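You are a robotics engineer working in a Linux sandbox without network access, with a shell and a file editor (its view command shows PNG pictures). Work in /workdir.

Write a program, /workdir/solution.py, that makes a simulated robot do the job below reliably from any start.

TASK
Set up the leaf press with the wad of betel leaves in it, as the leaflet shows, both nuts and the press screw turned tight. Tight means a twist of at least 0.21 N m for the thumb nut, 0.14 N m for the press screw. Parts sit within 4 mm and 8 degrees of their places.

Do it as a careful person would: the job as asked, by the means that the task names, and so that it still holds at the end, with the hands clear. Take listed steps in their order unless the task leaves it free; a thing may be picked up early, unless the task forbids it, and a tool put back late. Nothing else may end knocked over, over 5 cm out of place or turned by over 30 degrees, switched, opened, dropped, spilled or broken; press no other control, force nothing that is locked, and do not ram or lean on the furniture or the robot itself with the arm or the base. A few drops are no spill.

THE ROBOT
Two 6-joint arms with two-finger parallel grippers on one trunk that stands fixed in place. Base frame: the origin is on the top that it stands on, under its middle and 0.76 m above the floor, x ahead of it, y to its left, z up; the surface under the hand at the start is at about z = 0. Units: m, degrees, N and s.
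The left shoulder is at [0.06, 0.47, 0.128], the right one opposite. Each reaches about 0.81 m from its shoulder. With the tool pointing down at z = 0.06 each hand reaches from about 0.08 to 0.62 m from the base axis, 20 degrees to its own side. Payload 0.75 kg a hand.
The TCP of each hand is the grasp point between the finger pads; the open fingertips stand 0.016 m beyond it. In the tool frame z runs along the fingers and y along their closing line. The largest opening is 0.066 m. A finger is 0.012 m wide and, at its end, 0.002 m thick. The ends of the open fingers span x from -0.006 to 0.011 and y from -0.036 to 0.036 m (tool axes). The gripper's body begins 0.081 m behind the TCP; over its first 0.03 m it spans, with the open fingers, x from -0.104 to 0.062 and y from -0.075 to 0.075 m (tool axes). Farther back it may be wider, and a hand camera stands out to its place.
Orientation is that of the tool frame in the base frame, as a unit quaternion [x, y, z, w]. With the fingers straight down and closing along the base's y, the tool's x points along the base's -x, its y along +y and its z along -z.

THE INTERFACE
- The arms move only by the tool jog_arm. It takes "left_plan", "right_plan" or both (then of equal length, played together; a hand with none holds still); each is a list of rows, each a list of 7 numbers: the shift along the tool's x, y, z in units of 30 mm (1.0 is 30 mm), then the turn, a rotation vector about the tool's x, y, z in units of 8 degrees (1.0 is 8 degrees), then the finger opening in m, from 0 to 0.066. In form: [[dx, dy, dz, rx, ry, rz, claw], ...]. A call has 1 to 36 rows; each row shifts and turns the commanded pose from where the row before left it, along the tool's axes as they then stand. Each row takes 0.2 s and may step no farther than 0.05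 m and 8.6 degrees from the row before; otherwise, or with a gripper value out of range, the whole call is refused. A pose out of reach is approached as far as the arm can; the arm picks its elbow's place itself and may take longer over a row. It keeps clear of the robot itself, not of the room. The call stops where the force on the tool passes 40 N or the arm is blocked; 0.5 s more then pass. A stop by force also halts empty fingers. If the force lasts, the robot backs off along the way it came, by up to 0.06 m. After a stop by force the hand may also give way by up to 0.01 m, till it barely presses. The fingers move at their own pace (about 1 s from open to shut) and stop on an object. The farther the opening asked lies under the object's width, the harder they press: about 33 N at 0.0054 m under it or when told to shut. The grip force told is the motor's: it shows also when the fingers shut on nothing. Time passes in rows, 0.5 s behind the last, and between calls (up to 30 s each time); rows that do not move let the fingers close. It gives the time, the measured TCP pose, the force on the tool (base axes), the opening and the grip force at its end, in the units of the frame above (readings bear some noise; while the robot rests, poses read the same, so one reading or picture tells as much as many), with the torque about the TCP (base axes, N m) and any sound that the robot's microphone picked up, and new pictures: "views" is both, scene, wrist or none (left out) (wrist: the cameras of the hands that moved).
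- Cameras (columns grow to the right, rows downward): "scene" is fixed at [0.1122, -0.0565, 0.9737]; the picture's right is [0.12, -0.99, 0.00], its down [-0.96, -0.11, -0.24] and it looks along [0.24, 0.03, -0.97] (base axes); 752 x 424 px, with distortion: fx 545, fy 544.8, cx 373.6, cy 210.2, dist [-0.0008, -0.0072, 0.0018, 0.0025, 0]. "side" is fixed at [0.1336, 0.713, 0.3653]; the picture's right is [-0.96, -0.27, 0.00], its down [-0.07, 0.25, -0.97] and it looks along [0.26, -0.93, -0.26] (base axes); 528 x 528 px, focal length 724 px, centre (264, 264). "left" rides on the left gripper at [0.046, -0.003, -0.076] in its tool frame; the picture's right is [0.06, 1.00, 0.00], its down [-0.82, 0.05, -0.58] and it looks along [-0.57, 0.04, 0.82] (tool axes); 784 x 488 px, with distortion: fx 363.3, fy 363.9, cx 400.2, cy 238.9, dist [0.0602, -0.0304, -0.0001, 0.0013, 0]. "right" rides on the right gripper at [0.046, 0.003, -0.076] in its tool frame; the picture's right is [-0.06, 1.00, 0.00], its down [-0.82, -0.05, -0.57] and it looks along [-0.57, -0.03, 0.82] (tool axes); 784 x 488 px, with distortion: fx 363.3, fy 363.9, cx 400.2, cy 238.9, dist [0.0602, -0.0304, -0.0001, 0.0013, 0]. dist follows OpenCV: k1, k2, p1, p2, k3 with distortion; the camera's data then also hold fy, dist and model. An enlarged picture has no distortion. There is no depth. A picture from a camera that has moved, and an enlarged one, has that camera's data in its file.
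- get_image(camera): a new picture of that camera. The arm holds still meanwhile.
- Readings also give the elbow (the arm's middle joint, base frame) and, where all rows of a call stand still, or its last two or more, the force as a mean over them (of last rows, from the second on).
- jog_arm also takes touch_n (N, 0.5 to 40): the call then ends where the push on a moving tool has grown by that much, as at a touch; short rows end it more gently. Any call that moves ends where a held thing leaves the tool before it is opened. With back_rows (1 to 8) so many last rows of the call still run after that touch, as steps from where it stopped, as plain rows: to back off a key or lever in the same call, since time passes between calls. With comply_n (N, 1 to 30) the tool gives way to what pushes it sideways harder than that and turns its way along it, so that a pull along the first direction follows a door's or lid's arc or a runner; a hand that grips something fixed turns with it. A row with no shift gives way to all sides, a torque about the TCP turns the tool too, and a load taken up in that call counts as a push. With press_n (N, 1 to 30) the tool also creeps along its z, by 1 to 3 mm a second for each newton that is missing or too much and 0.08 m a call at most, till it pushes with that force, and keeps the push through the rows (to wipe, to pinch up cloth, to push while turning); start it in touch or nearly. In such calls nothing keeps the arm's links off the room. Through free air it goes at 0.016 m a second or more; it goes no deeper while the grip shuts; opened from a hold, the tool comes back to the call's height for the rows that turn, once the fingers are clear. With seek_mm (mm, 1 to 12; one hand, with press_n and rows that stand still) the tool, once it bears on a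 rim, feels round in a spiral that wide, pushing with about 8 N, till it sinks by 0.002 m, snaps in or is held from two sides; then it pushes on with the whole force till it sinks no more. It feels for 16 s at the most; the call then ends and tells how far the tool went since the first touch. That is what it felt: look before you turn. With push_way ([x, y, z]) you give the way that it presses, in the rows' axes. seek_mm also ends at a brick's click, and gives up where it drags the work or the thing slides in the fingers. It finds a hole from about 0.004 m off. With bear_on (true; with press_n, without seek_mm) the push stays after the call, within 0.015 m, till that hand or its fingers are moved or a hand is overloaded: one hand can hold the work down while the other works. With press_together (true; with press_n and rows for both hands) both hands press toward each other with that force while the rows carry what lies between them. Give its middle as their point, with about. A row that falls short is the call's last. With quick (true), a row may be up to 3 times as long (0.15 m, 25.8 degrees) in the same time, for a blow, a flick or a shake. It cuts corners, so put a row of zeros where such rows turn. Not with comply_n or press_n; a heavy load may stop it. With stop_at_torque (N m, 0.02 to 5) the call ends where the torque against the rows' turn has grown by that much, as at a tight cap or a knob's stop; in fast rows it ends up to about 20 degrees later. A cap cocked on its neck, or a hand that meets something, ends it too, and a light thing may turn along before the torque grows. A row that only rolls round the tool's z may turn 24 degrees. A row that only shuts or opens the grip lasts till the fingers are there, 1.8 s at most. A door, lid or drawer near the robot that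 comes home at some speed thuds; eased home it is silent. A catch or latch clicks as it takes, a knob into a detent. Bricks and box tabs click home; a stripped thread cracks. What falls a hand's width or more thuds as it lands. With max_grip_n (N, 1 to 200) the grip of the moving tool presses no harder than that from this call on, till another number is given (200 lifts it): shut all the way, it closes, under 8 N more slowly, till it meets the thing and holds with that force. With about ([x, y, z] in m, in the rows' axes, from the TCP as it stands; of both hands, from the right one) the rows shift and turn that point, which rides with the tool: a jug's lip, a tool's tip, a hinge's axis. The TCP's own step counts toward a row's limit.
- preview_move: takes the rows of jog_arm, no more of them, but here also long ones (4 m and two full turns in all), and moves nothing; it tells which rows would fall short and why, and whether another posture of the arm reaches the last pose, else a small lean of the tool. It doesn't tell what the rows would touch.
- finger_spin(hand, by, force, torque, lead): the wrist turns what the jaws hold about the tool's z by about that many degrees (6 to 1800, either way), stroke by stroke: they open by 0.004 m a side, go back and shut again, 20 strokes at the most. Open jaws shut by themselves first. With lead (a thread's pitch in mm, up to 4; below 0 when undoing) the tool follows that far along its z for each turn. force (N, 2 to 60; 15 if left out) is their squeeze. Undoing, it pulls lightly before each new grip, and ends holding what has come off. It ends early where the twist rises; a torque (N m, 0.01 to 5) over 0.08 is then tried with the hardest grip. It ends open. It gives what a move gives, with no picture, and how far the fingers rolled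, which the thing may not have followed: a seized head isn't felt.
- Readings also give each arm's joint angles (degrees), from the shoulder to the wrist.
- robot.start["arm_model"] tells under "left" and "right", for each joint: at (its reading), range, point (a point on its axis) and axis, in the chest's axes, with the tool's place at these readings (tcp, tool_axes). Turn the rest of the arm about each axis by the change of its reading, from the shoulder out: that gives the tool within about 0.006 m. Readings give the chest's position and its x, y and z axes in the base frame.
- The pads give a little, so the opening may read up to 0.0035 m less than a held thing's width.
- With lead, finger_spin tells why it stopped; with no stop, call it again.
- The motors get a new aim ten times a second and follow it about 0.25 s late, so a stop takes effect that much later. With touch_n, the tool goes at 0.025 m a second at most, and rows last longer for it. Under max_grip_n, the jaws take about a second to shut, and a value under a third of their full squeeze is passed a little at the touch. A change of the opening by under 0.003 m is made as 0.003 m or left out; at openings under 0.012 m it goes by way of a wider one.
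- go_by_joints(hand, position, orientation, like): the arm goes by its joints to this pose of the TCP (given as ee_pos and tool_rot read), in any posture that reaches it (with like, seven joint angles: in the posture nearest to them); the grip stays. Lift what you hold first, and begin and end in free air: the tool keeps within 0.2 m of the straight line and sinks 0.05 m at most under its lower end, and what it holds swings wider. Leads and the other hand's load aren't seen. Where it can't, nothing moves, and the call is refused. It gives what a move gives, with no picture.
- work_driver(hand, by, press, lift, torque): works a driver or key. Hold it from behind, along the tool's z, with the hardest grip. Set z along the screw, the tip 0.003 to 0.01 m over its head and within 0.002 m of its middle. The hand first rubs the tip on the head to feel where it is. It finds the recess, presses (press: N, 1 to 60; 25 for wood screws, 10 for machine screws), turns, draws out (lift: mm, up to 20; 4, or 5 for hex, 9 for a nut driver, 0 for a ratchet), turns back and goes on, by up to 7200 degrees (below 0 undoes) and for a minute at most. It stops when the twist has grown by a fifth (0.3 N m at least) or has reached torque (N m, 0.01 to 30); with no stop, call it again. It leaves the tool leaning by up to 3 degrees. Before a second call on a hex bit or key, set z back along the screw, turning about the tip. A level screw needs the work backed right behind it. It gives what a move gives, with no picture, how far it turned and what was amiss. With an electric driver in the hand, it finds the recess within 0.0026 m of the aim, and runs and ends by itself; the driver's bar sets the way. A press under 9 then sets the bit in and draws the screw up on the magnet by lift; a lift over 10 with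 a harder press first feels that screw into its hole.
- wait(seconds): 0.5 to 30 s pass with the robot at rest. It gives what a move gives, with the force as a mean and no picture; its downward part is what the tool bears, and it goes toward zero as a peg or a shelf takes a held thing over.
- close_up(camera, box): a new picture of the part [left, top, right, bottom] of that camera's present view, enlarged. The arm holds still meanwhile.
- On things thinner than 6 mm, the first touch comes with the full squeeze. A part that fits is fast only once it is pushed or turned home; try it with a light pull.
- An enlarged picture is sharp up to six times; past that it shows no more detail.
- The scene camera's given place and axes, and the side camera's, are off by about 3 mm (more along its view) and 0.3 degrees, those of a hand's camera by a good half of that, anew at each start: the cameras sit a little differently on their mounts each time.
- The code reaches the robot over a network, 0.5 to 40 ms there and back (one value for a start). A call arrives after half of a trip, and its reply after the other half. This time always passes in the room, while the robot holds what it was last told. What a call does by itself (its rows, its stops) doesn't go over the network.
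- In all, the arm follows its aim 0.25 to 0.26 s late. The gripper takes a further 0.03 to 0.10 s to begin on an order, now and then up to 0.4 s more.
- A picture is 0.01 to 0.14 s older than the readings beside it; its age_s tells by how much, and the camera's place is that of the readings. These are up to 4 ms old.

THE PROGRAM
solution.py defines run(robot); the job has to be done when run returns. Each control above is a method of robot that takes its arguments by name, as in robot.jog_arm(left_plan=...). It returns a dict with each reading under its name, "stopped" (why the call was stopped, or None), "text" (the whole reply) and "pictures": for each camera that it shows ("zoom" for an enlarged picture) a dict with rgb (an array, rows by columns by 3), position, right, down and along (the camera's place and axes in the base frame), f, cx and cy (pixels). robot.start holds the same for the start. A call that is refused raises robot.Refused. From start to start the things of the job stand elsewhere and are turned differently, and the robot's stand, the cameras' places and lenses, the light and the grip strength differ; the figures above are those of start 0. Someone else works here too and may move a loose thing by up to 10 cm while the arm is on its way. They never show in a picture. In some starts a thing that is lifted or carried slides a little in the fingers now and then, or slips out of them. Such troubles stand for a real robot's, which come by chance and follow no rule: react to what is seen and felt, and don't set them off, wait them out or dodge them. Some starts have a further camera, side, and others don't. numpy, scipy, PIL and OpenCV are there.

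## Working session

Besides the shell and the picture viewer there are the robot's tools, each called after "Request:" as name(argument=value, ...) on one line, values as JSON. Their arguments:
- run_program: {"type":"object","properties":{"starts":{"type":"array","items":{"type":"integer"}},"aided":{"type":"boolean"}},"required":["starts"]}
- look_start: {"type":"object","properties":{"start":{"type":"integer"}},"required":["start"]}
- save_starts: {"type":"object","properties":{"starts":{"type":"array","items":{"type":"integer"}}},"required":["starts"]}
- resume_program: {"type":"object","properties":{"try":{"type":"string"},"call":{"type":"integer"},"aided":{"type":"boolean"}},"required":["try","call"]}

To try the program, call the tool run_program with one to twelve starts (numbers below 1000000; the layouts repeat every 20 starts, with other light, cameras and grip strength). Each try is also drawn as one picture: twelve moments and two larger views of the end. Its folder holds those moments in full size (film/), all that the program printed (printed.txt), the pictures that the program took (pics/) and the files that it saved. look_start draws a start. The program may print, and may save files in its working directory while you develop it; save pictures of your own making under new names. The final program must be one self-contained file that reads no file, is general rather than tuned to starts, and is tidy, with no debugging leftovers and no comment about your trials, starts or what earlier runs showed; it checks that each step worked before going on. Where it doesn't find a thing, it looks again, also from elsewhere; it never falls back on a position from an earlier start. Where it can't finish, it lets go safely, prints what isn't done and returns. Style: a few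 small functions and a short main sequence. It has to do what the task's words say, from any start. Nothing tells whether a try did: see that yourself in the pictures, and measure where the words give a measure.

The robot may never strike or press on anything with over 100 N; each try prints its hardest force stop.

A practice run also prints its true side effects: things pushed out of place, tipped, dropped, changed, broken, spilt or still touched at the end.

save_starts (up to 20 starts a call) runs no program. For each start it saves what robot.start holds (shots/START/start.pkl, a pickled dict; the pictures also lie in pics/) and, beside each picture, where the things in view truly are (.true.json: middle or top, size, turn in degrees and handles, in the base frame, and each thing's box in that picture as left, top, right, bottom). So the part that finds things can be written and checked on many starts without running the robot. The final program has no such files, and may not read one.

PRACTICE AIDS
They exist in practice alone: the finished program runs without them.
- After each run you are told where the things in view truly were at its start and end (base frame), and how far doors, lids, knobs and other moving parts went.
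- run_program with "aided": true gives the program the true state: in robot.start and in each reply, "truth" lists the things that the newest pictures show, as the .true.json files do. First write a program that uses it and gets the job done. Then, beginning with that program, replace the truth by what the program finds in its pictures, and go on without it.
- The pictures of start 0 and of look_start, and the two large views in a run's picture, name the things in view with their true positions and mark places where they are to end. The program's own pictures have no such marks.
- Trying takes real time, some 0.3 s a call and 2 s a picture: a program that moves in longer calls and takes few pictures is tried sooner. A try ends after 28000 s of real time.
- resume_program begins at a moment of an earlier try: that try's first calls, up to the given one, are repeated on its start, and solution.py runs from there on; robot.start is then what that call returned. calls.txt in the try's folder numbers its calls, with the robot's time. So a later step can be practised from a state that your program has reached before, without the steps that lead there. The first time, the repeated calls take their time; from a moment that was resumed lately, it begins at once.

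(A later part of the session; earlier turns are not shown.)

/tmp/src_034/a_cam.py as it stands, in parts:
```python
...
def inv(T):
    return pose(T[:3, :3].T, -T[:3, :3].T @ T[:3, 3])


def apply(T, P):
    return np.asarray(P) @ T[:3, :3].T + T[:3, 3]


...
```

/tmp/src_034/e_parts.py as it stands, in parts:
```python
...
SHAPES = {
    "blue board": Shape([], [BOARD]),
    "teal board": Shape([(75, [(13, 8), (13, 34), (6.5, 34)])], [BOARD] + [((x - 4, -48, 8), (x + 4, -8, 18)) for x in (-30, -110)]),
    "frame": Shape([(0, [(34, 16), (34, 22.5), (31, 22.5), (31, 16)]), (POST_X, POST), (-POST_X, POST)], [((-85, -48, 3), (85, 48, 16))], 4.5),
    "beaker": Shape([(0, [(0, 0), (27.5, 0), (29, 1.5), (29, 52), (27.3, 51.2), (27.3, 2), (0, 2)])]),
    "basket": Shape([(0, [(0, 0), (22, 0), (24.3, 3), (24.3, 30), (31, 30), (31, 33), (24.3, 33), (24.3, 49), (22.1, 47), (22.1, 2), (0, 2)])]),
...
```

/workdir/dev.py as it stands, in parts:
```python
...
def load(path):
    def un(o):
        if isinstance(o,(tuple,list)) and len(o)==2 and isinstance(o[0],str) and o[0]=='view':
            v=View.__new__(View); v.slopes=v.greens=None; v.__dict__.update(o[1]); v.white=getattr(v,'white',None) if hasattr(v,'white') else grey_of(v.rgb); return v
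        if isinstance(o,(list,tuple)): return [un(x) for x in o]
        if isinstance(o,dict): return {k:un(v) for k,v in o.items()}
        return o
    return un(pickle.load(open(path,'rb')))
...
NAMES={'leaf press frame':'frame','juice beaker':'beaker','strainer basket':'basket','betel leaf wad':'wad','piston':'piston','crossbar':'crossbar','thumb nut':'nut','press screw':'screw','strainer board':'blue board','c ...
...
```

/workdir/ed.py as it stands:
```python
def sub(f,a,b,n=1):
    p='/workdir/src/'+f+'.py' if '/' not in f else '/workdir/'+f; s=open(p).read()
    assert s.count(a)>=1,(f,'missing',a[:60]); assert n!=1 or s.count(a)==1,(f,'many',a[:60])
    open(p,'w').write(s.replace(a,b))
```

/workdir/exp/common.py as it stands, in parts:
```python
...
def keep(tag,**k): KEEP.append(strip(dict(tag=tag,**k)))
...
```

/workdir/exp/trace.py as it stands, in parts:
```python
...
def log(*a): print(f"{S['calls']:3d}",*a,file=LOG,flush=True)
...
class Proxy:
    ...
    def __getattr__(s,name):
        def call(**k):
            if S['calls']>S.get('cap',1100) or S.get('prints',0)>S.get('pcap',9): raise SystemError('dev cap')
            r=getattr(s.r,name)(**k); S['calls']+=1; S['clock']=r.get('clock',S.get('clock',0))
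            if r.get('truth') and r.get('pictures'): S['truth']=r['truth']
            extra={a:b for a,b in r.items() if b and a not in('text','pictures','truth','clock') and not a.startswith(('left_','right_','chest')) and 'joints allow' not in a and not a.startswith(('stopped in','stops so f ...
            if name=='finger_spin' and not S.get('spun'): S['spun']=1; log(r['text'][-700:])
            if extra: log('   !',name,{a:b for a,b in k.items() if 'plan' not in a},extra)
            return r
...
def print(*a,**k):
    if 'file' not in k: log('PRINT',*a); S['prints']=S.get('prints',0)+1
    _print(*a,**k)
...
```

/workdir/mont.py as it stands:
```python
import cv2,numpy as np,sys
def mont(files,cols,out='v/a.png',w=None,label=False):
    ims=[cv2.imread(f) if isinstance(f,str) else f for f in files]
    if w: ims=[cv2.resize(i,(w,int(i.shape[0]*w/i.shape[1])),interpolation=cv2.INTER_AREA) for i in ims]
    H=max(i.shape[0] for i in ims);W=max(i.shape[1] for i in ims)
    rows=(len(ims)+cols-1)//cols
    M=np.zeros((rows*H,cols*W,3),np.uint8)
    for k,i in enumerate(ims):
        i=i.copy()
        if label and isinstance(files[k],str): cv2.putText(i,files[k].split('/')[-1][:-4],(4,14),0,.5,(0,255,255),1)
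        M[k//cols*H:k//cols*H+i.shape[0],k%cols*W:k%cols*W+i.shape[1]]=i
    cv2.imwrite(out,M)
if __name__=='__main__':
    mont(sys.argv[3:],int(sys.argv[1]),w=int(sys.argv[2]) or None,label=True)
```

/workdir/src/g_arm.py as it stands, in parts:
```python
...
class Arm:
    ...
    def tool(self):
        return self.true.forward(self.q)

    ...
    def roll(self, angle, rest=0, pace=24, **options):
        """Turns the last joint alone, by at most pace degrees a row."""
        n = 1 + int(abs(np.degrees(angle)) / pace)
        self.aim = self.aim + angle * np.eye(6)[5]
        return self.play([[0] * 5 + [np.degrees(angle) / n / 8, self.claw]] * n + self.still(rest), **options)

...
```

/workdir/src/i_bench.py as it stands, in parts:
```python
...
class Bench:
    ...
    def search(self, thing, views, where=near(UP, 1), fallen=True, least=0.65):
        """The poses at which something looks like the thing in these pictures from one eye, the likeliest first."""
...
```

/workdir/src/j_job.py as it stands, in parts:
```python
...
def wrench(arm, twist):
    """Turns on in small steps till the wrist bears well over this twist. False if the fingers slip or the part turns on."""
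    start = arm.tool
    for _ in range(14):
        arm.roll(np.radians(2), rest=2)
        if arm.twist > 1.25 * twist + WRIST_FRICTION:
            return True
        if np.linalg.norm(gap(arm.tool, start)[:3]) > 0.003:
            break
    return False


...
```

```bash
cd /workdir && W=170 ./lg 038_start78 550 605
```

```text
550    ! jog_arm {'stop_at_torque': 0.1} {'stopped': 'stopped in row 4 (left hand): the torque grew by the amount asked; the commanded pose is now the measured one'}
550   roll tighten 284 J6 -121.3 twist -0.25 w25.4 F [-1.4 2.4 0.7] [0.4 -0.7 0.1] STOP
552   fingers release 40 -> 40.2 0.1 [0.0 -0.1 0.0][0.0 0.0 0.2]
554   roll grip -15 J6 -136.4 twist -0.10 w40.2 F [0.6 -0.5 -3.5] [0.2 -1.0 1.6] 
555   look l grip learnt [0.0 -0.0 -0.0][-0.0 -0.0 -0.0] | frame [249, 51, 72] y-87 t0; nut [252, -11, 134] y-126 t0; nut [245, 112, 134] y176 t0
555    fit grip nut 0.40/0.96 [-0.1 0.0 0.1][-0.1 -0.1 0.0] 1
557   ease left 0.2 [-0.3 0.2 -0.2][-0.2 -0.1 -0.4] 1.9/0.4/3 0.2/0.3/3
559   fingers clasp 0 -> 27.0 32.1 [-0.4 0.1 -0.0][0.1 -0.1 0.1]
560   roll wrench 2 J6 -136.0 twist 0.22 w27.0 F [0.5 -1.8 -0.6] [0.1 0.2 -0.0] 
561   roll wrench 2 J6 -133.9 twist 0.21 w26.7 F [-0.8 -0.9 -0.3] [-0.0 0.4 0.1] 
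562   roll wrench 2 J6 -132.1 twist 0.14 w26.5 F [0.8 -1.6 0.7] [0.2 0.3 -0.0] 
563   roll wrench 2 J6 -129.7 twist 0.13 w26.2 F [0.0 -1.4 -0.1] [0.2 0.2 -0.0] 
564   roll wrench 2 J6 -127.4 twist 0.04 w25.9 F [-1.2 2.3 -0.2] [0.4 0.3 0.0] 
565   roll wrench 2 J6 -125.4 twist -0.02 w25.9 F [2.8 -4.7 1.9] [0.0 -0.2 -0.1] 
566   roll wrench 2 J6 -123.6 twist -0.05 w25.4 F [-0.7 2.1 0.6] [0.3 0.3 0.1] 
567   roll wrench 2 J6 -121.8 twist 0.21 w25.1 F [-0.9 0.8 -0.4] [0.2 0.0 -0.0] 
568   roll wrench 2 J6 -119.7 twist 0.26 w25.1 F [-0.6 2.8 0.6] [0.0 0.0 -0.2] 
569   roll wrench 2 J6 -117.9 twist 0.29 w25.1 F [-0.9 1.9 0.2] [0.2 -0.1 0.0] 
570   roll wrench 2 J6 -116.4 twist 0.32 w25.1 F [-1.4 1.9 0.6] [0.1 0.0 -0.0] 
571   roll wrench 2 J6 -114.1 twist 0.30 w25.1 F [0.8 -3.1 0.7] [0.1 0.0 0.0] 
572   roll wrench 2 J6 -112.3 twist 0.39 w25.1 F [0.5 -1.5 0.1] [0.1 0.0 -0.1] 
573   roll wrench 2 J6 -110.1 twist 0.36 w25.1 F [1.1 -1.2 0.0] [0.1 -0.0 -0.1] 
575   fingers release 40 -> 40.2 0.1 [0.1 -0.1 0.0][0.0 0.0 0.2]
577   roll grip -32 J6 -141.8 twist -0.07 w40.2 F [0.3 0.0 -3.3] [-0.0 -0.1 1.1] 
578   look l grip learnt [0.1 0.1 0.0][0.0 -0.0 0.1] | frame [249, 51, 72] y-87 t0; nut [252, -11, 134] y-126 t0; nut [245, 112, 134] y167 t0
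578    fit grip nut 0.45/0.95 [0.2 0.0 -0.2][-0.1 -0.2 0.0] 1
582   ease left -1.6 [0.9 0.8 1.5][-0.2 -0.1 0.3] 0.4/3.0/3 4.5/1.2/-2 1.0/1.9/4 -1.6/1.0/2
584   fingers clasp 0 -> 27.3 18.1 [1.6 -0.5 0.1][-0.3 -0.3 0.2]
585    ! jog_arm {'stop_at_torque': 0.1} {'stopped': 'stopped in row 3 (left hand): the torque grew by the amount asked; the commanded pose is now the measured one'}
585   roll tighten 284 J6 -138.2 twist -0.20 w27.3 F [0.8 -1.5 0.0] [0.1 0.2 0.1] STOP
587   fingers release 40 -> 40.5 0.1 [0.0 0.0 0.0][0.0 0.0 0.0]
589   roll grip -15 J6 -153.6 twist -0.10 w40.5 F [-0.3 0.2 -2.6] [0.8 -0.3 2.2] 
590   look l grip learnt [0.1 -0.1 -0.1][-0.0 -0.0 -0.0] | frame [249, 51, 72] y-87 t0; nut [252, -11, 134] y-126 t0; nut [245, 112, 134] y167 t0
590    fit grip nut 0.45/0.96 [0.0 -0.2 -0.1][0.1 -0.2 0.0] 1
594   ease left -0.7 [0.2 -0.5 0.7][0.2 -0.1 -0.0] 0.3/1.8/1 5.3/0.5/-4 2.7/1.0/1 -0.7/0.6/3
596   fingers clasp 0 -> 25.4 31.8 [0.2 0.7 0.5][0.2 -0.1 0.6]
597   roll wrench 2 J6 -153.0 twist 0.42 w25.4 F [2.7 -5.5 0.9] [0.1 0.0 -0.0] 
599   fingers release 40 -> 40.5 0.1 [-0.1 0.1 0.1][0.0 0.0 -0.0]
602   look l sits learnt [-0.1 0.0 0.1][0.0 -0.0 -0.0] | frame [249, 51, 72] y-87 t0; nut [252, -11, 134] y-126 t0; nut [246, 113, 134] y166 t0
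603   travel l look_at [211.1 54.7 230.5] tilt 0 miss [0.3 -0.8 0.5][-0.5 0.1 -0.7]
604   fingers look_at 66 -> 65.9 0.1 [1.2 -0.7 -0.1][-0.2 -0.3 0.2]
605   look l look_at learnt [-0.4 -0.0 -0.2][0.0 0.0 -0.0] | nut [252, -11, 134] y-126 t0; nut [246, 113, 134] y166 t0
605    fit sits nut 0.47/0.96 [0.1 0.1 -0.5][0.3 -0.0 0.0] 3
605  sits nut True
605 === MOUNT screw t 971 cpu 50s
```

```bash
cd /workdir && sed -i 's/    for _ in range(14):\n        arm.roll(np.radians(2)/X/' src/j_job.py && cat > e.py <<'E'
from ed import sub
sub('j_job','''    for _ in range(14):
        arm.roll(np.radians(2)''','''    for _ in range(18):
        arm.roll(np.radians(2)''')
sub('exp/trace.py',"S.get('cap',1100)","S.get('cap',1300)")
E
./py e.py && ./build.sh exp/trace.py && rm -rf /tmp/src_039 && cp -r src /tmp/src_039
```

```text
(no output)
```

Request:
run_program(starts=[111,117,109,116,100,101], aided=true)

```text
start 111: the program ran to its end; ended at 1360 s after 831 calls; force stops 0; side effects: none; picture: runs/039_start111/film.png
truly, at the start (base frame, m): leaf press frame middle [0.35, 0.033, 0.072], turned -88.0 degrees; juice beaker middle [0.213, 0.254, 0.034], turned -66.0 degrees; strainer basket middle [0.33, 0.25, 0.033], turned -90.0 degrees; betel leaf wad middle [0.403, 0.227, 0.017], turned 67.0 degrees; piston middle [0.472, 0.281, 0.03], turned -90.0 degrees; crossbar middle [0.242, -0.158, 0.021], turned 78.0 degrees; thumb nut middle [0.35, -0.098, 0.015], turned -117.0 degrees; thumb nut middle [0.301, -0.101, 0.015], turned -94.0 degrees; press screw middle [0.464, -0.144, 0.029], turned -29.0 degrees; strainer board middle [0.355, 0.25, 0.004], turned -90.0 degrees; crossbar board middle [0.338, -0.134, 0.017], turned -94.0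 degrees; steel cup of fennel seeds middle [0.38, -0.25, 0.02], turned -90.0 degrees; fresh betel leaf middle [0.397, 0.416, 0.005], its own corners [[0.359, 0.455, 0.005], [0.345, 0.406, 0.006], [0.402, 0.39, 0.005], [0.416, 0.437, 0.004]], 100% lying open; steel cup of rock sugar middle [0.47, -0.255, 0.02], turned -90.0 degrees; leaflet middle [0.632, 0.012, 0.133], turned -89.0 degrees; fresh betel leaf middle [0.321, 0.455, 0.005], its own corners [[0.297, 0.398, 0.004], [0.355, 0.404, 0.005], [0.325, 0.52, 0.004], [0.321, 0.52, 0.004]], 100% lying open
truly, at the end (base frame, m): leaf press frame middle [0.348, 0.032, 0.072], turned -91.0 degrees; juice beaker middle [0.348, 0.032, 0.042], turned -103.0 degrees; strainer basket middle [0.348, 0.033, 0.063], turned -102.0 degrees; betel leaf wad middle [0.35, 0.035, 0.051], turned 75.0 degrees; piston middle [0.349, 0.033, 0.082], turned -111.0 degrees; crossbar middle [0.347, 0.031, 0.124], turned 90.0 degrees; thumb nut middle [0.349, 0.094, 0.134], turned -142.0 degrees; thumb nut middle [0.347, -0.03, 0.134], turned -28.0 degrees; press screw middle [0.347, 0.031, 0.138], turned -32.0 degrees; fresh betel leaf middle [0.321, 0.455, 0.005], its own corners [[0.297, 0.398, 0.004], [0.355, 0.404, 0.005], [0.325, 0.52, 0.004], [0.321, 0.52, 0.004]], 100% lying open; side plate middle [0.31, -0.535, 0.01], turned -90.0 degrees; steel thali middle [0.37, 0.46, 0.012], turned -90.0 degrees; fresh betel leaf middle [0.399, 0.494, 0.005], its own corners [[0.341, 0.511, 0.004], [0.356, 0.452, 0.006], [0.412, 0.462, 0.005], [0.395, 0.529, 0.004]], 100% lying open; fresh betel leaf middle [0.397, 0.416, 0.005], its own corners [[0.359, 0.455, 0.005], [0.345, 0.406, 0.006], [0.402, 0.39, 0.005], [0.416, 0.437, 0.004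]], 100% lying open; steel cup of cardamom pods middle [0.415, -0.335, 0.02], turned -90.0 degrees; napkin middle [0.31, 0.685, 0.002], its own corners [[0.233, 0.753, 0.001], [0.232, 0.747, 0.002], [0.237, 0.748, 0.003], [0.239, 0.75, 0.004]], 27% lying open
Trying again: the nut doesn't go in.

start 117: the program ran to its end; ended at 1304 s after 806 calls; force stops 0; side effects: none; picture: runs/039_start117/film.png
truly, at the start (base frame, m): leaf press frame middle [0.296, -0.051, 0.072], turned -112.0 degrees; juice beaker middle [0.189, 0.117, 0.034], turned 93.0 degrees; strainer basket middle [0.295, 0.136, 0.033], turned -89.0 degrees; betel leaf wad middle [0.364, 0.12, 0.017], turned 173.0 degrees; piston middle [0.44, 0.138, 0.03], turned -89.0 degrees; crossbar middle [0.197, -0.296, 0.016], turned 0.0 degrees; thumb nut middle [0.154, -0.176, 0.008], turned -31.0 degrees; thumb nut middle [0.438, -0.285, 0.015], turned 89.0 degrees; press screw middle [0.341, -0.2, 0.029], turned 103.0 degrees; steel cup of rock sugar middle [0.42, -0.355, 0.02], turned -90.0 degrees; strainer board middle [0.32, 0.136, 0.004], turned -89.0 degrees; steel cup of fennel seeds middle [0.33, -0.35, 0.02], turned -90.0 degrees; crossbar board middle [0.305, -0.238, 0.017], turned -90.0 degrees; steel cup of cardamom pods middle [0.365, -0.435, 0.02], turned -90.0 degrees; lid middle [0.55, -0.48, 0.093], turned -102.0 degrees; leaflet middle [0.599, -0.105, 0.133], turned -91.0 degrees
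truly, at the end (base frame, m): leaf press frame middle [0.296, -0.049, 0.072], turned -112.0 degrees; juice beaker middle [0.296, -0.047, 0.042], turned 92.0 degrees; strainer basket middle [0.295, -0.048, 0.063], turned -90.0 degrees; betel leaf wad middle [0.298, -0.049, 0.051], turned 111.0 degrees; piston middle [0.295, -0.048, 0.082], turned -61.0 degrees; crossbar middle [0.296, -0.049, 0.124], turned 69.0 degrees; thumb nut middle [0.273, -0.107, 0.134], turned -73.0 degrees; thumb nut middle [0.318, 0.009, 0.134], turned 153.0 degrees; press screw middle [0.296, -0.049, 0.138], turned -7.0 degrees; steel cup of cardamom pods middle [0.365, -0.435, 0.02], turned -90.0 degrees; napkin middle [0.26, 0.585, 0.002], its own corners [[0.183, 0.653, 0.001], [0.182, 0.647, 0.002], [0.187, 0.648, 0.003], [0.189, 0.65, 0.004]], 27% lying open; steel cup of fennel seeds middle [0.33, -0.35, 0.02], turned -90.0 degrees; fresh betel leaf middle [0.349, 0.394, 0.005], its own corners [[0.291, 0.411, 0.004], [0.306, 0.352, 0.006], [0.362, 0.362, 0.005], [0.345, 0.429, 0.004]], 100% lying open; fresh betel leaf middle [0.271, 0.355, 0.005], its own corners [[0.247, 0.298, 0.004], [0.305, 0.304, 0.005], [0.274, 0.42, 0.004], [0.271, 0.42, 0.004]], 100% lying open; steel thali middle [0.32, 0.36, 0.012], turned -90.0 degrees; side plate middle [0.26, -0.635, 0.01], turned -90.0 degrees
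Trying again: the nut doesn't go in.

start 109: the program ran to its end; ended at 1257 s after 722 calls; force stops 0; side effects: none; picture: runs/039_start109/film.png
truly, at the start (base frame, m): leaf press frame middle [0.259, -0.1, 0.072], turned -106.0 degrees; juice beaker middle [0.152, 0.082, 0.034], turned 126.0 degrees; strainer basket middle [0.272, 0.035, 0.031], turned 6.0 degrees; betel leaf wad middle [0.352, 0.069, 0.017], turned 24.0 degrees; piston middle [0.418, 0.083, 0.03], turned -115.0 degrees; crossbar middle [0.183, -0.353, 0.013], turned 170.0 degrees; thumb nut middle [0.324, -0.309, 0.015], turned -173.0 degrees; thumb nut middle [0.248, -0.237, 0.015], turned 24.0 degrees; press screw middle [0.422, -0.29, 0.029], turned -73.0 degrees; strainer board middle [0.303, 0.098, 0.004], turned -88.0 degrees; crossbar board middle [0.296, -0.291, 0.017], turned -91.0 degrees; steel cup of fennel seeds middle [0.33, -0.4, 0.02], turned -90.0 degrees; steel cup of rock sugar middle [0.42, -0.405, 0.02], turned -90.0 degrees; steel cup of cardamom pods middle [0.365, -0.485, 0.02], turned -90.0 degrees; leaflet middle [0.597, -0.143, 0.133], turned -92.0 degrees; fresh betel leaf middle [0.347, 0.266, 0.005], its own corners [[0.309, 0.305, 0.005], [0.295, 0.256, 0.006], [0.352, 0.24, 0.005], [0.366, 0.287, 0.004]], 100% lying open
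truly, at the end (base frame, m): leaf press frame middle [0.258, -0.102, 0.072], turned -106.0 degrees; juice beaker middle [0.258, -0.1, 0.042], turned 51.0 degrees; strainer basket middle [0.259, -0.101, 0.063], turned 117.0 degrees; betel leaf wad middle [0.259, -0.097, 0.051], turned -35.0 degrees; piston middle [0.259, -0.101, 0.082], turned 150.0 degrees; crossbar middle [0.259, -0.102, 0.124], turned -106.0 degrees; thumb nut middle [0.241, -0.161, 0.134], turned -131.0 degrees; thumb nut middle [0.275, -0.042, 0.134], turned 29.0 degrees; press screw middle [0.259, -0.102, 0.138], turned -40.0 degrees; napkin middle [0.26, 0.535, 0.002], its own corners [[0.183, 0.603, 0.001], [0.182, 0.597, 0.002], [0.187, 0.598, 0.003], [0.189, 0.6, 0.004]], 27% lying open; steel cup of fennel seeds middle [0.33, -0.4, 0.02], turned -90.0 degrees; steel cup of cardamom pods middle [0.365, -0.485, 0.02], turned -90.0 degrees; steel cup of rock sugar middle [0.42, -0.405, 0.02], turned -90.0 degrees; fresh betel leaf middle [0.349, 0.344, 0.005], its own corners [[0.291, 0.361, 0.004], [0.306, 0.302, 0.006], [0.362, 0.312, 0.005], [0.345, 0.379, 0.004]], 100% lying open; steel thali middle [0.32, 0.31, 0.012], turned -90.0 degrees; crossbar board middle [0.296, -0.29, 0.017], turned -92.0 degrees

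start 116: the program ran to its end; ended at 1420 s after 826 calls; force stops 0; side effects: none; picture: runs/039_start116/film.png
truly, at the start (base frame, m): leaf press frame middle [0.301, -0.105, 0.072], turned -99.0 degrees; juice beaker middle [0.232, 0.09, 0.034], turned -41.0 degrees; strainer basket middle [0.335, 0.036, 0.03], turned 83.0 degrees; betel leaf wad middle [0.409, 0.074, 0.017], turned 31.0 degrees; piston middle [0.354, 0.125, 0.03], turned 179.0 degrees; crossbar middle [0.205, -0.331, 0.019], turned -10.0 degrees; thumb nut middle [0.267, -0.252, 0.015], turned -15.0 degrees; thumb nut middle [0.511, -0.248, 0.015], turned -162.0 degrees; press screw middle [0.404, -0.19, 0.031], turned 43.0 degrees; crossbar board middle [0.355, -0.288, 0.017], turned -90.0 degrees; strainer board middle [0.358, 0.099, 0.004], turned -90.0 degrees; steel cup of fennel seeds middle [0.38, -0.4, 0.02], turned -90.0 degrees; steel cup of rock sugar middle [0.47, -0.405, 0.02], turned -90.0 degrees; steel cup of cardamom pods middle [0.415, -0.485, 0.02], turned -90.0 degrees; fresh betel leaf middle [0.397, 0.266, 0.005], its own corners [[0.359, 0.305, 0.005], [0.345, 0.256, 0.006], [0.402, 0.24, 0.005], [0.416, 0.287, 0.004]], 100% lying open; fresh betel leaf middle [0.321, 0.305, 0.005], its own corners [[0.297, 0.248, 0.004], [0.355, 0.254, 0.005], [0.325, 0.37, 0.004], [0.321, 0.37, 0.004]], 100% lying open
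truly, at the end (base frame, m): leaf press frame middle [0.301, -0.106, 0.072], turned -100.0 degrees; juice beaker middle [0.302, -0.105, 0.042], turned -63.0 degrees; strainer basket middle [0.302, -0.104, 0.063], turned -145.0 degrees; betel leaf wad middle [0.303, -0.102, 0.051], turned 98.0 degrees; piston middle [0.302, -0.105, 0.082], turned 124.0 degrees; crossbar middle [0.302, -0.105, 0.124], turned -100.0 degrees; thumb nut middle [0.29, -0.167, 0.134], turned -89.0 degrees; thumb nut middle [0.312, -0.045, 0.134], turned 161.0 degrees; press screw middle [0.302, -0.105, 0.138], turned 90.0 degrees; napkin middle [0.31, 0.535, 0.002], its own corners [[0.233, 0.603, 0.001], [0.232, 0.597, 0.002], [0.237, 0.598, 0.003], [0.239, 0.6, 0.004]], 27% lying open; steel cup of fennel seeds middle [0.38, -0.4, 0.02], turned -90.0 degrees; steel cup of cardamom pods middle [0.415, -0.485, 0.02], turned -90.0 degrees; fresh betel leaf middle [0.321, 0.305, 0.005], its own corners [[0.297, 0.248, 0.004], [0.355, 0.254, 0.005], [0.325, 0.37, 0.004], [0.321, 0.37, 0.004]], 100% lying open; fresh betel leaf middle [0.399, 0.344, 0.005], its own corners [[0.341, 0.361, 0.004], [0.356, 0.302, 0.006], [0.412, 0.312, 0.005], [0.395, 0.379, 0.004]], 100% lying open; steel thali middle [0.37, 0.31, 0.012], turned -90.0 degrees; crossbar board middle [0.355, -0.288, 0.017], turned -90.0 degrees
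Trying again: the basket left the fingers.

start 100: the program ran to its end; ended at 1255 s after 757 calls; force stops 0; side effects: none; picture: runs/039_start100/film.png
truly, at the start (base frame, m): leaf press frame middle [0.325, -0.035, 0.072], turned -57.0 degrees; juice beaker middle [0.239, 0.132, 0.034], turned 110.0 degrees; strainer basket middle [0.321, 0.15, 0.033], turned -89.0 degrees; betel leaf wad middle [0.485, 0.178, 0.017], turned 10.0 degrees; piston middle [0.474, 0.084, 0.027], turned 63.0 degrees; crossbar middle [0.201, -0.274, 0.019], turned 168.0 degrees; thumb nut middle [0.378, -0.257, 0.015], turned 36.0 degrees; thumb nut middle [0.393, -0.191, 0.015], turned -28.0 degrees; press screw middle [0.5, -0.254, 0.029], turned 112.0 degrees; strainer board middle [0.346, 0.15, 0.004], turned -89.0 degrees; crossbar board middle [0.355, -0.238, 0.017], turned -90.0 degrees; steel cup of fennel seeds middle [0.38, -0.35, 0.02], turned -90.0 degrees; steel cup of rock sugar middle [0.47, -0.355, 0.02], turned -90.0 degrees; fresh betel leaf middle [0.397, 0.316, 0.005], its own corners [[0.359, 0.355, 0.005], [0.345, 0.306, 0.006], [0.402, 0.29, 0.005], [0.416, 0.337, 0.004]], 100% lying open; steel cup of cardamom pods middle [0.415, -0.435, 0.02], turned -90.0 degrees; fresh betel leaf middle [0.321, 0.355, 0.005], its own corners [[0.297, 0.298, 0.004], [0.355, 0.304, 0.005], [0.324, 0.42, 0.004], [0.321, 0.42, 0.004]], 100% lying open
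truly, at the end (base frame, m): leaf press frame middle [0.324, -0.036, 0.072], turned -57.0 degrees; juice beaker middle [0.323, -0.035, 0.042], turned 34.0 degrees; strainer basket middle [0.323, -0.036, 0.063], turned -42.0 degrees; betel leaf wad middle [0.326, -0.036, 0.051], turned 31.0 degrees; piston middle [0.324, -0.037, 0.082], turned 39.0 degrees; crossbar middle [0.324, -0.037, 0.124], turned 122.0 degrees; thumb nut middle [0.358, -0.088, 0.134], turned 121.0 degrees; thumb nut middle [0.291, 0.017, 0.134], turned -7.0 degrees; press screw middle [0.324, -0.037, 0.138], turned 68.0 degrees; napkin middle [0.31, 0.585, 0.002], its own corners [[0.233, 0.653, 0.001], [0.232, 0.647, 0.002], [0.237, 0.648, 0.003], [0.239, 0.65, 0.004]], 27% lying open; steel cup of cardamom pods middle [0.415, -0.435, 0.02], turned -90.0 degrees; fresh betel leaf middle [0.321, 0.355, 0.005], its own corners [[0.297, 0.298, 0.004], [0.355, 0.304, 0.005], [0.324, 0.42, 0.004], [0.321, 0.42, 0.004]], 100% lying open; steel cup of fennel seeds middle [0.38, -0.35, 0.02], turned -90.0 degrees; fresh betel leaf middle [0.399, 0.394, 0.005], its own corners [[0.341, 0.411, 0.004], [0.356, 0.352, 0.006], [0.412, 0.362, 0.005], [0.395, 0.429, 0.004]], 100% lying open; steel thali middle [0.37, 0.36, 0.012], turned -90.0 degrees; side plate middle [0.31, -0.635, 0.01], turned -90.0 degrees
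Trying again: the nut doesn't go in.
Trying again: the screw has slid in the fingers.

start 101: the program ran to its end; ended at 1224 s after 710 calls; force stops 0; side effects: none; picture: runs/039_start101/film.png
truly, at the start (base frame, m): leaf press frame middle [0.248, 0.055, 0.072], turned -96.0 degrees; juice beaker middle [0.17, 0.271, 0.034], turned -171.0 degrees; strainer basket middle [0.265, 0.208, 0.033], turned -23.0 degrees; betel leaf wad middle [0.355, 0.25, 0.017], turned -90.0 degrees; piston middle [0.44, 0.214, 0.03], turned -7.0 degrees; crossbar middle [0.248, -0.137, 0.015], turned 95.0 degrees; thumb nut middle [0.346, -0.171, 0.015], turned 7.0 degrees; thumb nut middle [0.401, -0.073, 0.01], turned -13.0 degrees; press screw middle [0.318, -0.087, 0.02], turned -78.0 degrees; crossbar board middle [0.305, -0.132, 0.017], turned -91.0 degrees; steel cup of fennel seeds middle [0.33, -0.25, 0.02], turned -90.0 degrees; strainer board middle [0.305, 0.25, 0.004], turned -90.0 degrees; steel cup of rock sugar middle [0.42, -0.255, 0.02], turned -90.0 degrees; steel cup of cardamom pods middle [0.365, -0.335, 0.02], turned -90.0 degrees; leaflet middle [0.592, -0.005, 0.133], turned -93.0 degrees; fresh betel leaf middle [0.347, 0.416, 0.005], its own corners [[0.309, 0.455, 0.005], [0.295, 0.406, 0.006], [0.352, 0.39, 0.005], [0.366, 0.437, 0.004]], 100% lying open
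truly, at the end (base frame, m): leaf press frame middle [0.248, 0.055, 0.072], turned -96.0 degrees; juice beaker middle [0.248, 0.055, 0.042], turned -115.0 degrees; strainer basket middle [0.249, 0.055, 0.063], turned -2.0 degrees; betel leaf wad middle [0.249, 0.057, 0.051], turned -97.0 degrees; piston middle [0.249, 0.054, 0.082], turned -20.0 degrees; crossbar middle [0.248, 0.055, 0.124], turned -96.0 degrees; thumb nut middle [0.254, 0.117, 0.134], turned 9.0 degrees; thumb nut middle [0.241, -0.006, 0.134], turned 5.0 degrees; press screw middle [0.248, 0.055, 0.138], turned -34.0 degrees; fresh betel leaf middle [0.271, 0.455, 0.005], its own corners [[0.247, 0.398, 0.004], [0.305, 0.404, 0.005], [0.275, 0.52, 0.004], [0.271, 0.52, 0.004]], 100% lying open; side plate middle [0.26, -0.535, 0.01], turned -90.0 degrees; steel thali middle [0.32, 0.46, 0.012], turned -90.0 degrees; fresh betel leaf middle [0.349, 0.494, 0.005], its own corners [[0.291, 0.511, 0.004], [0.306, 0.452, 0.006], [0.362, 0.462, 0.005], [0.345, 0.529, 0.004]], 100% lying open; fresh betel leaf middle [0.347, 0.416, 0.005], its own corners [[0.309, 0.455, 0.005], [0.295, 0.406, 0.006], [0.352, 0.39, 0.005], [0.366, 0.437, 0.004]], 100% lying open; steel cup of cardamom pods middle [0.365, -0.335, 0.02], turned -90.0 degrees; lid middle [0.51, -0.55, 0.059], turned -12.0 degrees
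Trying again: the crossbar has slid in the fingers.
```

```bash
cd /workdir; python3 - <<'E'
import json
t=json.load(open('shots/0/pics/000_scene.true.json'))
print(t.keys())
for x in t['things']:
    if 'wad' in x['name'] or 'basket' in x['name'] or 'frame' in x['name']: print(x)
E
ls runs/039_start109 runs/039_start109/film
```

```text
dict_keys(['time_s', 'things'])
{'name': 'leaf press frame', 'centre': [0.325, -0.035, 0.072], 'size': [0.17, 0.096, 0.143], 'yaw': -57.0, 'tilt': 0, 'foot_top_z': [0.0, 0.143], 'box': [322, 184, 427, 270]}
{'name': 'strainer basket', 'centre': [0.321, 0.15, 0.033], 'size': [0.062, 0.062, 0.049], 'yaw': -89.0, 'tilt': 0, 'foot_top_z': [0.008, 0.057], 'box': [253, 196, 288, 231]}
{'name': 'betel leaf wad', 'centre': [0.485, 0.178, 0.017], 'size': [0.034, 0.033, 0.018], 'yaw': 10.0, 'tilt': 0, 'foot_top_z': [0.008, 0.026]}
runs/039_start109:
calls.txt
ck151.pkl
ck196.pkl
ck237.pkl
ck280.pkl
ck400.pkl
ck443.pkl
ck53.pkl
ck567.pkl
ck610.pkl
ck9.pkl
ck97.pkl
cloth.pkl
film
film.png
keep.pkl
log.txt
pics
printed.txt
solution.py

runs/039_start109/film:
00_0s.png
01_73s.png
02_97s.png
03_147s.png
04_214s.png
05_304s.png
06_401s.png
07_568s.png
08_779s.png
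09_1012s.png
10_1124s.png
11_1257s.png
```

View /workdir/runs/039_start109/film.png

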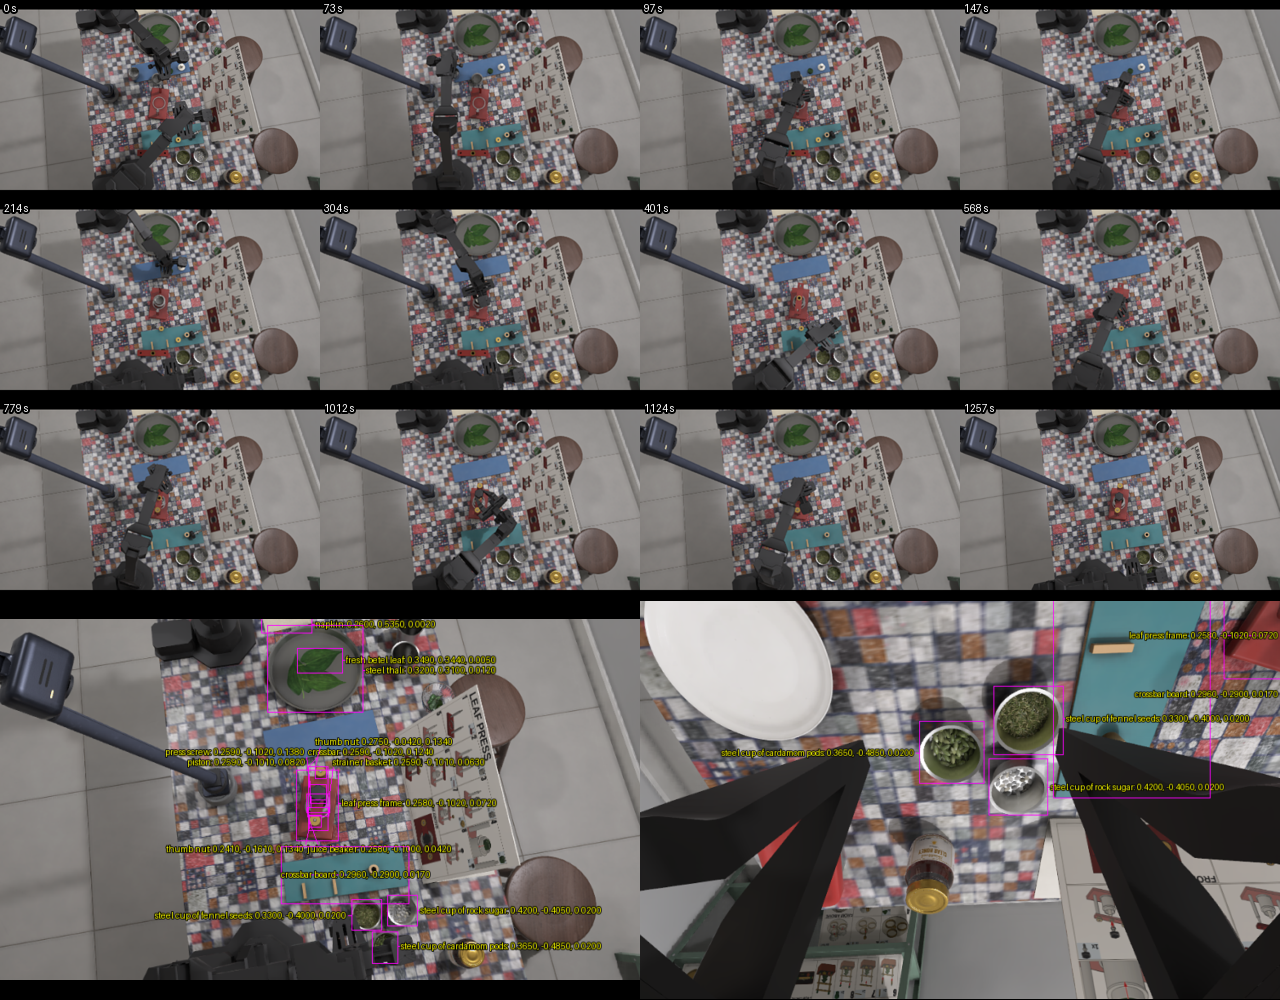

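```bash
cd /workdir && cat > t_wad2.py <<'E'
from dev import *
import re
def get(tr,n):
    t=[t for t in tr if NAMES.get(t['name'])==n]; return np.array(t[0]['centre']) if t else np.full(3,np.nan)
rows=[]
for run in sorted(r[5:] for p in sys.argv[1:] for r in glob.glob(f'runs/{p}*')):
    K=pickle.load(open(f'runs/{run}/keep.pkl','rb')); log=open(f'runs/{run}/log.txt').read().split('\n')
    idx=[i for i,k in enumerate(K) if k['held'] and k['held'][0]=='wad']
    if not idx or idx[-1]+2>=len(K): continue
    k=K[idx[-1]]; a=K[idx[-1]+2]; tool=k['T']@inv(k['eye']); R=tool[:3,:3]
    th=dict(k['things']); bas=get(a['truth'],'basket'); 
    believed=apply(tool@k['held'][1],SHAPES['wad'].middle)-apply(th['basket'],SHAPES['basket'].middle)
    true=get(k['truth'],'wad')-bas
    res=[l for l in log if 'ease left' in l and int(l.split()[0])<a['call']][-1]; res=np.array([float(v) for v in re.search(r'\[([^\]]*)\]',res)[1].split()])
    sq=[l.split('->')[1].split()[1] for l in log if 'fingers clasp 0' in l and int(l.split()[0])<k['call']][-1]
    bias=(true-believed)*1000; rel=bias-res; end=(get(a['truth'],'wad')-bas)*1000
    f=lambda v:(np.r_[v[:2],0]@R)[:2]
    tilt=[t.get('tilt',0) for t in a['truth'] if 'wad' in t['name']]
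    print(run[-7:],k['side'][0],'sq',sq,'bias',f(bias),'release',f(rel),'end',f(end),'%.1f'%np.hypot(*end[:2]),'vs frame %.1f'%(1000*np.hypot(*(get(a['truth'],'wad')-get(a['truth'],'frame'))[:2])),'lean',np.degrees(R[2,:2]).round(0),tilt)
    rows.append([*f(bias),*f(rel),*f(end)])
rows=np.array(rows); print(np.nanmean(rows,0),np.nanstd(rows,0))
E
./py t_wad2.py 032 033 034 039; W=200 ./lg 039_start109 97 151
```

```text
start49 l sq 0.9 bias [ 0.11 -0.91] release [-0.15  0.36] end [ 0.66  1.24] 1.4 vs frame 0.0 lean [-14.00  -0.00] [0]
start50 l sq 1.7 bias [-0.34 -1.53] release [ 1.80 -3.78] end [ 4.24 -0.25] 4.2 vs frame 5.0 lean [ 0.00  0.00] [0]
start51 l sq 2.6 bias [-0.48  0.11] release [ 0.07 -0.93] end [ 0.74 -0.67] 1.0 vs frame 1.4 lean [-0.00  0.00] [0]
start54 l sq 1.7 bias [-1.26 -0.22] release [ 0.20  0.22] end [ 0.66  0.75] 1.0 vs frame 2.2 lean [ 0.00 -0.00] [0]
start57 l sq 3.1 bias [-0.67  1.53] release [-1.01  1.76] end [-2.85  4.51] 5.4 vs frame 5.4 lean [-15.00  -0.00] [0]
start55 l sq 1.6 bias [-0.37  1.40] release [ 0.06  2.66] end [ 2.44  2.01] 3.2 vs frame 2.8 lean [ 0.00 -0.00] [0]
start58 l sq 1.5 bias [-1.54 -0.41] release [ 0.29 -0.04] end [-3.62  1.97] 4.1 vs frame 2.0 lean [-0.00  0.00] [0]
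start59 l sq 1.2 bias [ 2.00  0.08] release [ 1.29  0.25] end [-0.49 -0.87] 1.0 vs frame 2.2 lean [-0.00  0.00] [0]
start71 l sq 3.5 bias [ 1.76  1.50] release [ 0.87  0.15] end [ 0.01 -2.24] 2.2 vs frame 4.0 lean [ 0.00 -0.00] [0]
start72 l sq 2.8 bias [-0.94  1.42] release [-0.54  2.28] end [-2.26  4.89] 5.4 vs frame 2.8 lean [ 0.00  0.00] [0]
start77 l sq 1.4 bias [ 0.90  2.05] release [ 1.05  2.37] end [ 0.84  1.12] 1.4 vs frame 0.0 lean [-14.00  -0.00] [0]
start44 r sq 2.1 bias [-0.02  0.36] release [ 0.49 -0.15] end [-0.98  0.20] 1.0 vs frame 1.4 lean [-0.00  0.00] [0]
start47 l sq 2.2 bias [-1.71 -0.57] release [-1.66 -1.24] end [ 1.86 -0.75] 2.0 vs frame 5.1 lean [ 0.00 -0.00] [0]
start78 l sq 3.0 bias [-1.08 -1.89] release [-1.27 -1.78] end [ 1.18  3.95] 4.1 vs frame 5.8 lean [ 0.00 -0.00] [0]
start91 l sq 3.2 bias [-0.07  1.65] release [ 0.78  0.80] end [ 3.18 -3.99] 5.1 vs frame 7.1 lean [ 0.00  0.00] [82]
start92 l sq 1.4 bias [-0.75 -0.00] release [-0.63 -0.53] end [-3.96  0.57] 4.0 vs frame 5.0 lean [-0.00  0.00] [0]
start97 l sq 1.7 bias [ 0.54  0.60] release [ 0.92  2.11] end [ 1.56 -2.72] 3.2 vs frame 3.6 lean [-15.00  -0.00] [0]
tart100 l sq 0.7 bias [-0.66 -0.89] release [-0.25 -0.90] end [-1.51 -1.65] 2.2 vs frame 1.0 lean [-0.00  0.00] [0]
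tart101 l sq 0.9 bias [ 0.26 -0.50] release [ 0.59 -0.96] end [ 1.97 -0.32] 2.0 vs frame 2.2 lean [-0.00 -0.00] [0]
tart109 l sq 2.2 bias [ 0.14  0.23] release [-0.00  0.39] end [ 3.73  1.06] 4.0 vs frame 5.1 lean [-15.00   0.00] [0]
tart111 l sq 1.3 bias [-0.16 -0.29] release [-0.66  0.85] end [ 0.26  3.60] 3.6 vs frame 4.5 lean [ 0.00  0.00] [0]
tart116 l sq 0.6 bias [ 0.12 -0.28] release [-0.56 -0.97] end [-2.91  0.05] 3.0 vs frame 3.2 lean [ 14.00   0.00] [0]
tart117 l sq 1.5 bias [ 0.59  1.06] release [ 0.03  1.33] end [-1.40  1.71] 2.2 vs frame 2.0 lean [-15.00  -0.00] [0]
[-0.16  0.19  0.07  0.19  0.15  0.62] [ 0.91  1.04  0.83  1.49  2.25  2.21]
 97   look r look_at learnt [-0.1 -0.3 -0.1][-0.1 0.1 -0.1] | basket [261, -100, 63] y118 t0
 97    fit sits basket 0.57/0.93 [2.2 1.4 -0.8][0.8 -0.7 0.2] 1
 97  sits basket True
 97 === MOUNT wad t 169 cpu 64s
 98   travel r use [250.0 -469.9 270.0] tilt 0 miss [3.1 0.8 1.5][-0.4 0.2 -0.1]
 99   travel l look_at [347.4 118.6 86.1] tilt 0 miss [3.6 0.4 -4.0][0.6 0.2 0.4]
100   look l look_at learnt [-0.1 0.2 -0.3][0.0 -0.0 0.0] | wad [352, 70, 17] y24 t0
101   travel l look_at [305.0 89.3 86.1] tilt 0 miss [0.1 -1.0 -3.9][0.3 0.3 0.0]
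102   look l look_at learnt [-0.2 0.3 0.4][0.0 -0.1 0.0] | wad [352, 70, 17] y24 t0
102    fit confirm piston 0.49/1.00 [-1.8 -0.8 1.3][-0.0 0.4 -0.2] 1
102  inspect wad 0.30 0.29 0.29 0.27 best [351.0 65.8 5.7] t0 y-1 lost: []
102  route wad left lean 15 h8 SEAT 0.3s
103   travel l approach [341.7 68.4 64.2] tilt 15 miss [1.0 -1.8 -0.5][0.2 -0.2 -0.0]
104   look l approach learnt [-0.1 0.3 0.2][0.0 -0.1 -0.1] | wad [352, 70, 17] y24 t0
104    fit approach wad 0.19/1.00 [3.3 0.0 -3.5][-0.0 0.0 -0.2] 1
117   ease left -1.7 [0.5 -0.4 1.9][-0.0 0.0 0.5] 31.2/2.3/2 24.4/1.9/3 19.2/2.2/0 13.4/2.1/3 8.4/1.4/2 1.1/2.0/2 0.7/1.9/0 1.2/2.8/-3 -0.1/1.4/2 6.4/1.8/-4 1.9/2.0/2 2.3/2.2/0 -1.7/1.1/1
119   fingers clasp 0 -> 32.9 2.2 [-0.7 -0.3 -1.1][-0.2 0.2 0.1]
120   fingers clasp 37 -> 38.0 0.0 [0.0 0.1 0.2][-0.0 -0.1 0.0]
121   fingers clasp 0 -> 32.6 2.6 [-0.1 0.7 0.3][0.2 0.1 0.2]
122   fingers clasp 37 -> 37.6 0.0 [0.3 -0.8 -0.0][-0.2 -0.1 -0.2]
123   fingers clasp 0 -> 32.8 1.8 [0.0 -0.2 0.2][-0.0 -0.1 0.0]
124   fingers clasp 38 -> 37.6 0.1 [-0.2 0.5 0.0][0.1 0.1 0.0]
125   fingers clasp 0 -> 32.6 2.5 [-0.3 -0.8 -0.0][-0.3 0.1 0.1]
126   fingers clasp 38 -> 37.6 0.1 [-0.0 0.1 -0.0][0.0 0.0 -0.0]
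127   fingers clasp 0 -> 32.8 2.5 [0.0 0.1 0.0][0.1 0.1 0.0]
128   fingers clasp 39 -> 38.7 0.1 [0.0 0.0 0.1][0.0 -0.0 0.0]
129   fingers clasp 0 -> 32.8 1.9 [-0.0 0.1 -0.0][0.0 0.0 -0.0]
130   fingers clasp 39 -> 38.7 0.0 [0.0 0.4 0.2][0.1 0.1 0.0]
131   fingers clasp 0 -> 32.8 2.2 [1.2 0.1 0.1][0.0 -0.5 0.1]
132   look l check_hand learnt [-0.1 0.0 -0.2][0.0 -0.0 -0.0] | wad [352, 70, 17] y25 t0
132    fit slid wad 0.23/0.89 [-3.0 0.9 3.8][0.0 -0.0 -0.2] 2
132    fit check_hand wad 0.20/0.78 [-0.3 0.9 0.0][0.0 0.0 -0.4] 1
133  route wad left lean 15 h6 SEAT 0.0s
134   travel l lower [258.5 -98.7 137.7] tilt 15 miss [-1.1 -1.2 -1.3][0.1 0.2 -0.1]
135   look l check_hand learnt [-0.8 0.7 -0.7][0.1 0.1 -0.0] | wad [261, -96, 127] y-33 t0
135    fit check_hand wad 0.36/0.77 [-0.1 -0.2 -0.0][0.0 -0.0 -0.5] 1
135    fit confirm basket 0.49/0.76 [-0.5 -0.9 -0.0][-0.0 -0.0 -0.1] 1
135    sight [-0.3 -1.2 -0.0][0.0 -0.0 -0.0] 
138   ease left 0.1 [1.2 0.1 -0.1][-0.2 0.0 0.4] 12.8/0.8/-1 3.6/2.1/2 0.1/1.2/3
139   look l check_hand learnt [0.1 -0.1 -0.0][-0.0 -0.0 0.0] | wad [259, -99, 111] y-34 t0
139    fit check_hand wad 0.35/0.77 [-0.0 0.0 -0.0][0.0 -0.0 -0.5] 1
139    sight [0.0 0.0 -0.0][0.0 -0.0 -0.0] 
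141   ease left 0.4 [-0.3 -0.3 -0.4][-0.0 -0.1 -0.1] 3.9/1.7/1 0.4/0.5/2
143   ease left -0.6 [-0.2 0.1 0.6][-0.0 -0.1 -0.0] 2.8/0.5/1 -0.6/0.2/1
145   fingers put 36 -> 36.7 0.0 [-0.2 1.1 -0.2][0.4 -0.0 0.0]
146   fingers put 43 -> 43.7 0.1 [0.0 -0.7 1.2][-0.2 -0.1 0.0]
148   look l sits learnt [-0.0 -0.1 -0.1][-0.0 0.0 -0.0] | wad [260, -95, 51] y-36 t0
149   travel l use [250.0 470.1 270.0] tilt 0 miss [6.8 -2.4 2.1][1.4 0.1 0.3]
150   travel r look_at [238.7 -133.9 160.3] tilt 17 miss [-0.9 1.7 1.3][0.1 0.5 -0.1]
151   look r look_at learnt [0.3 0.3 0.1][0.1 -0.0 -0.1] | wad [260, -95, 51] y-36 t0
151    fit sits wad 0.31/1.00 [-0.1 5.1 2.8][0.0 -0.0 0.4] 1
151  sits wad True
151 === MOUNT piston t 257 cpu 79s
```

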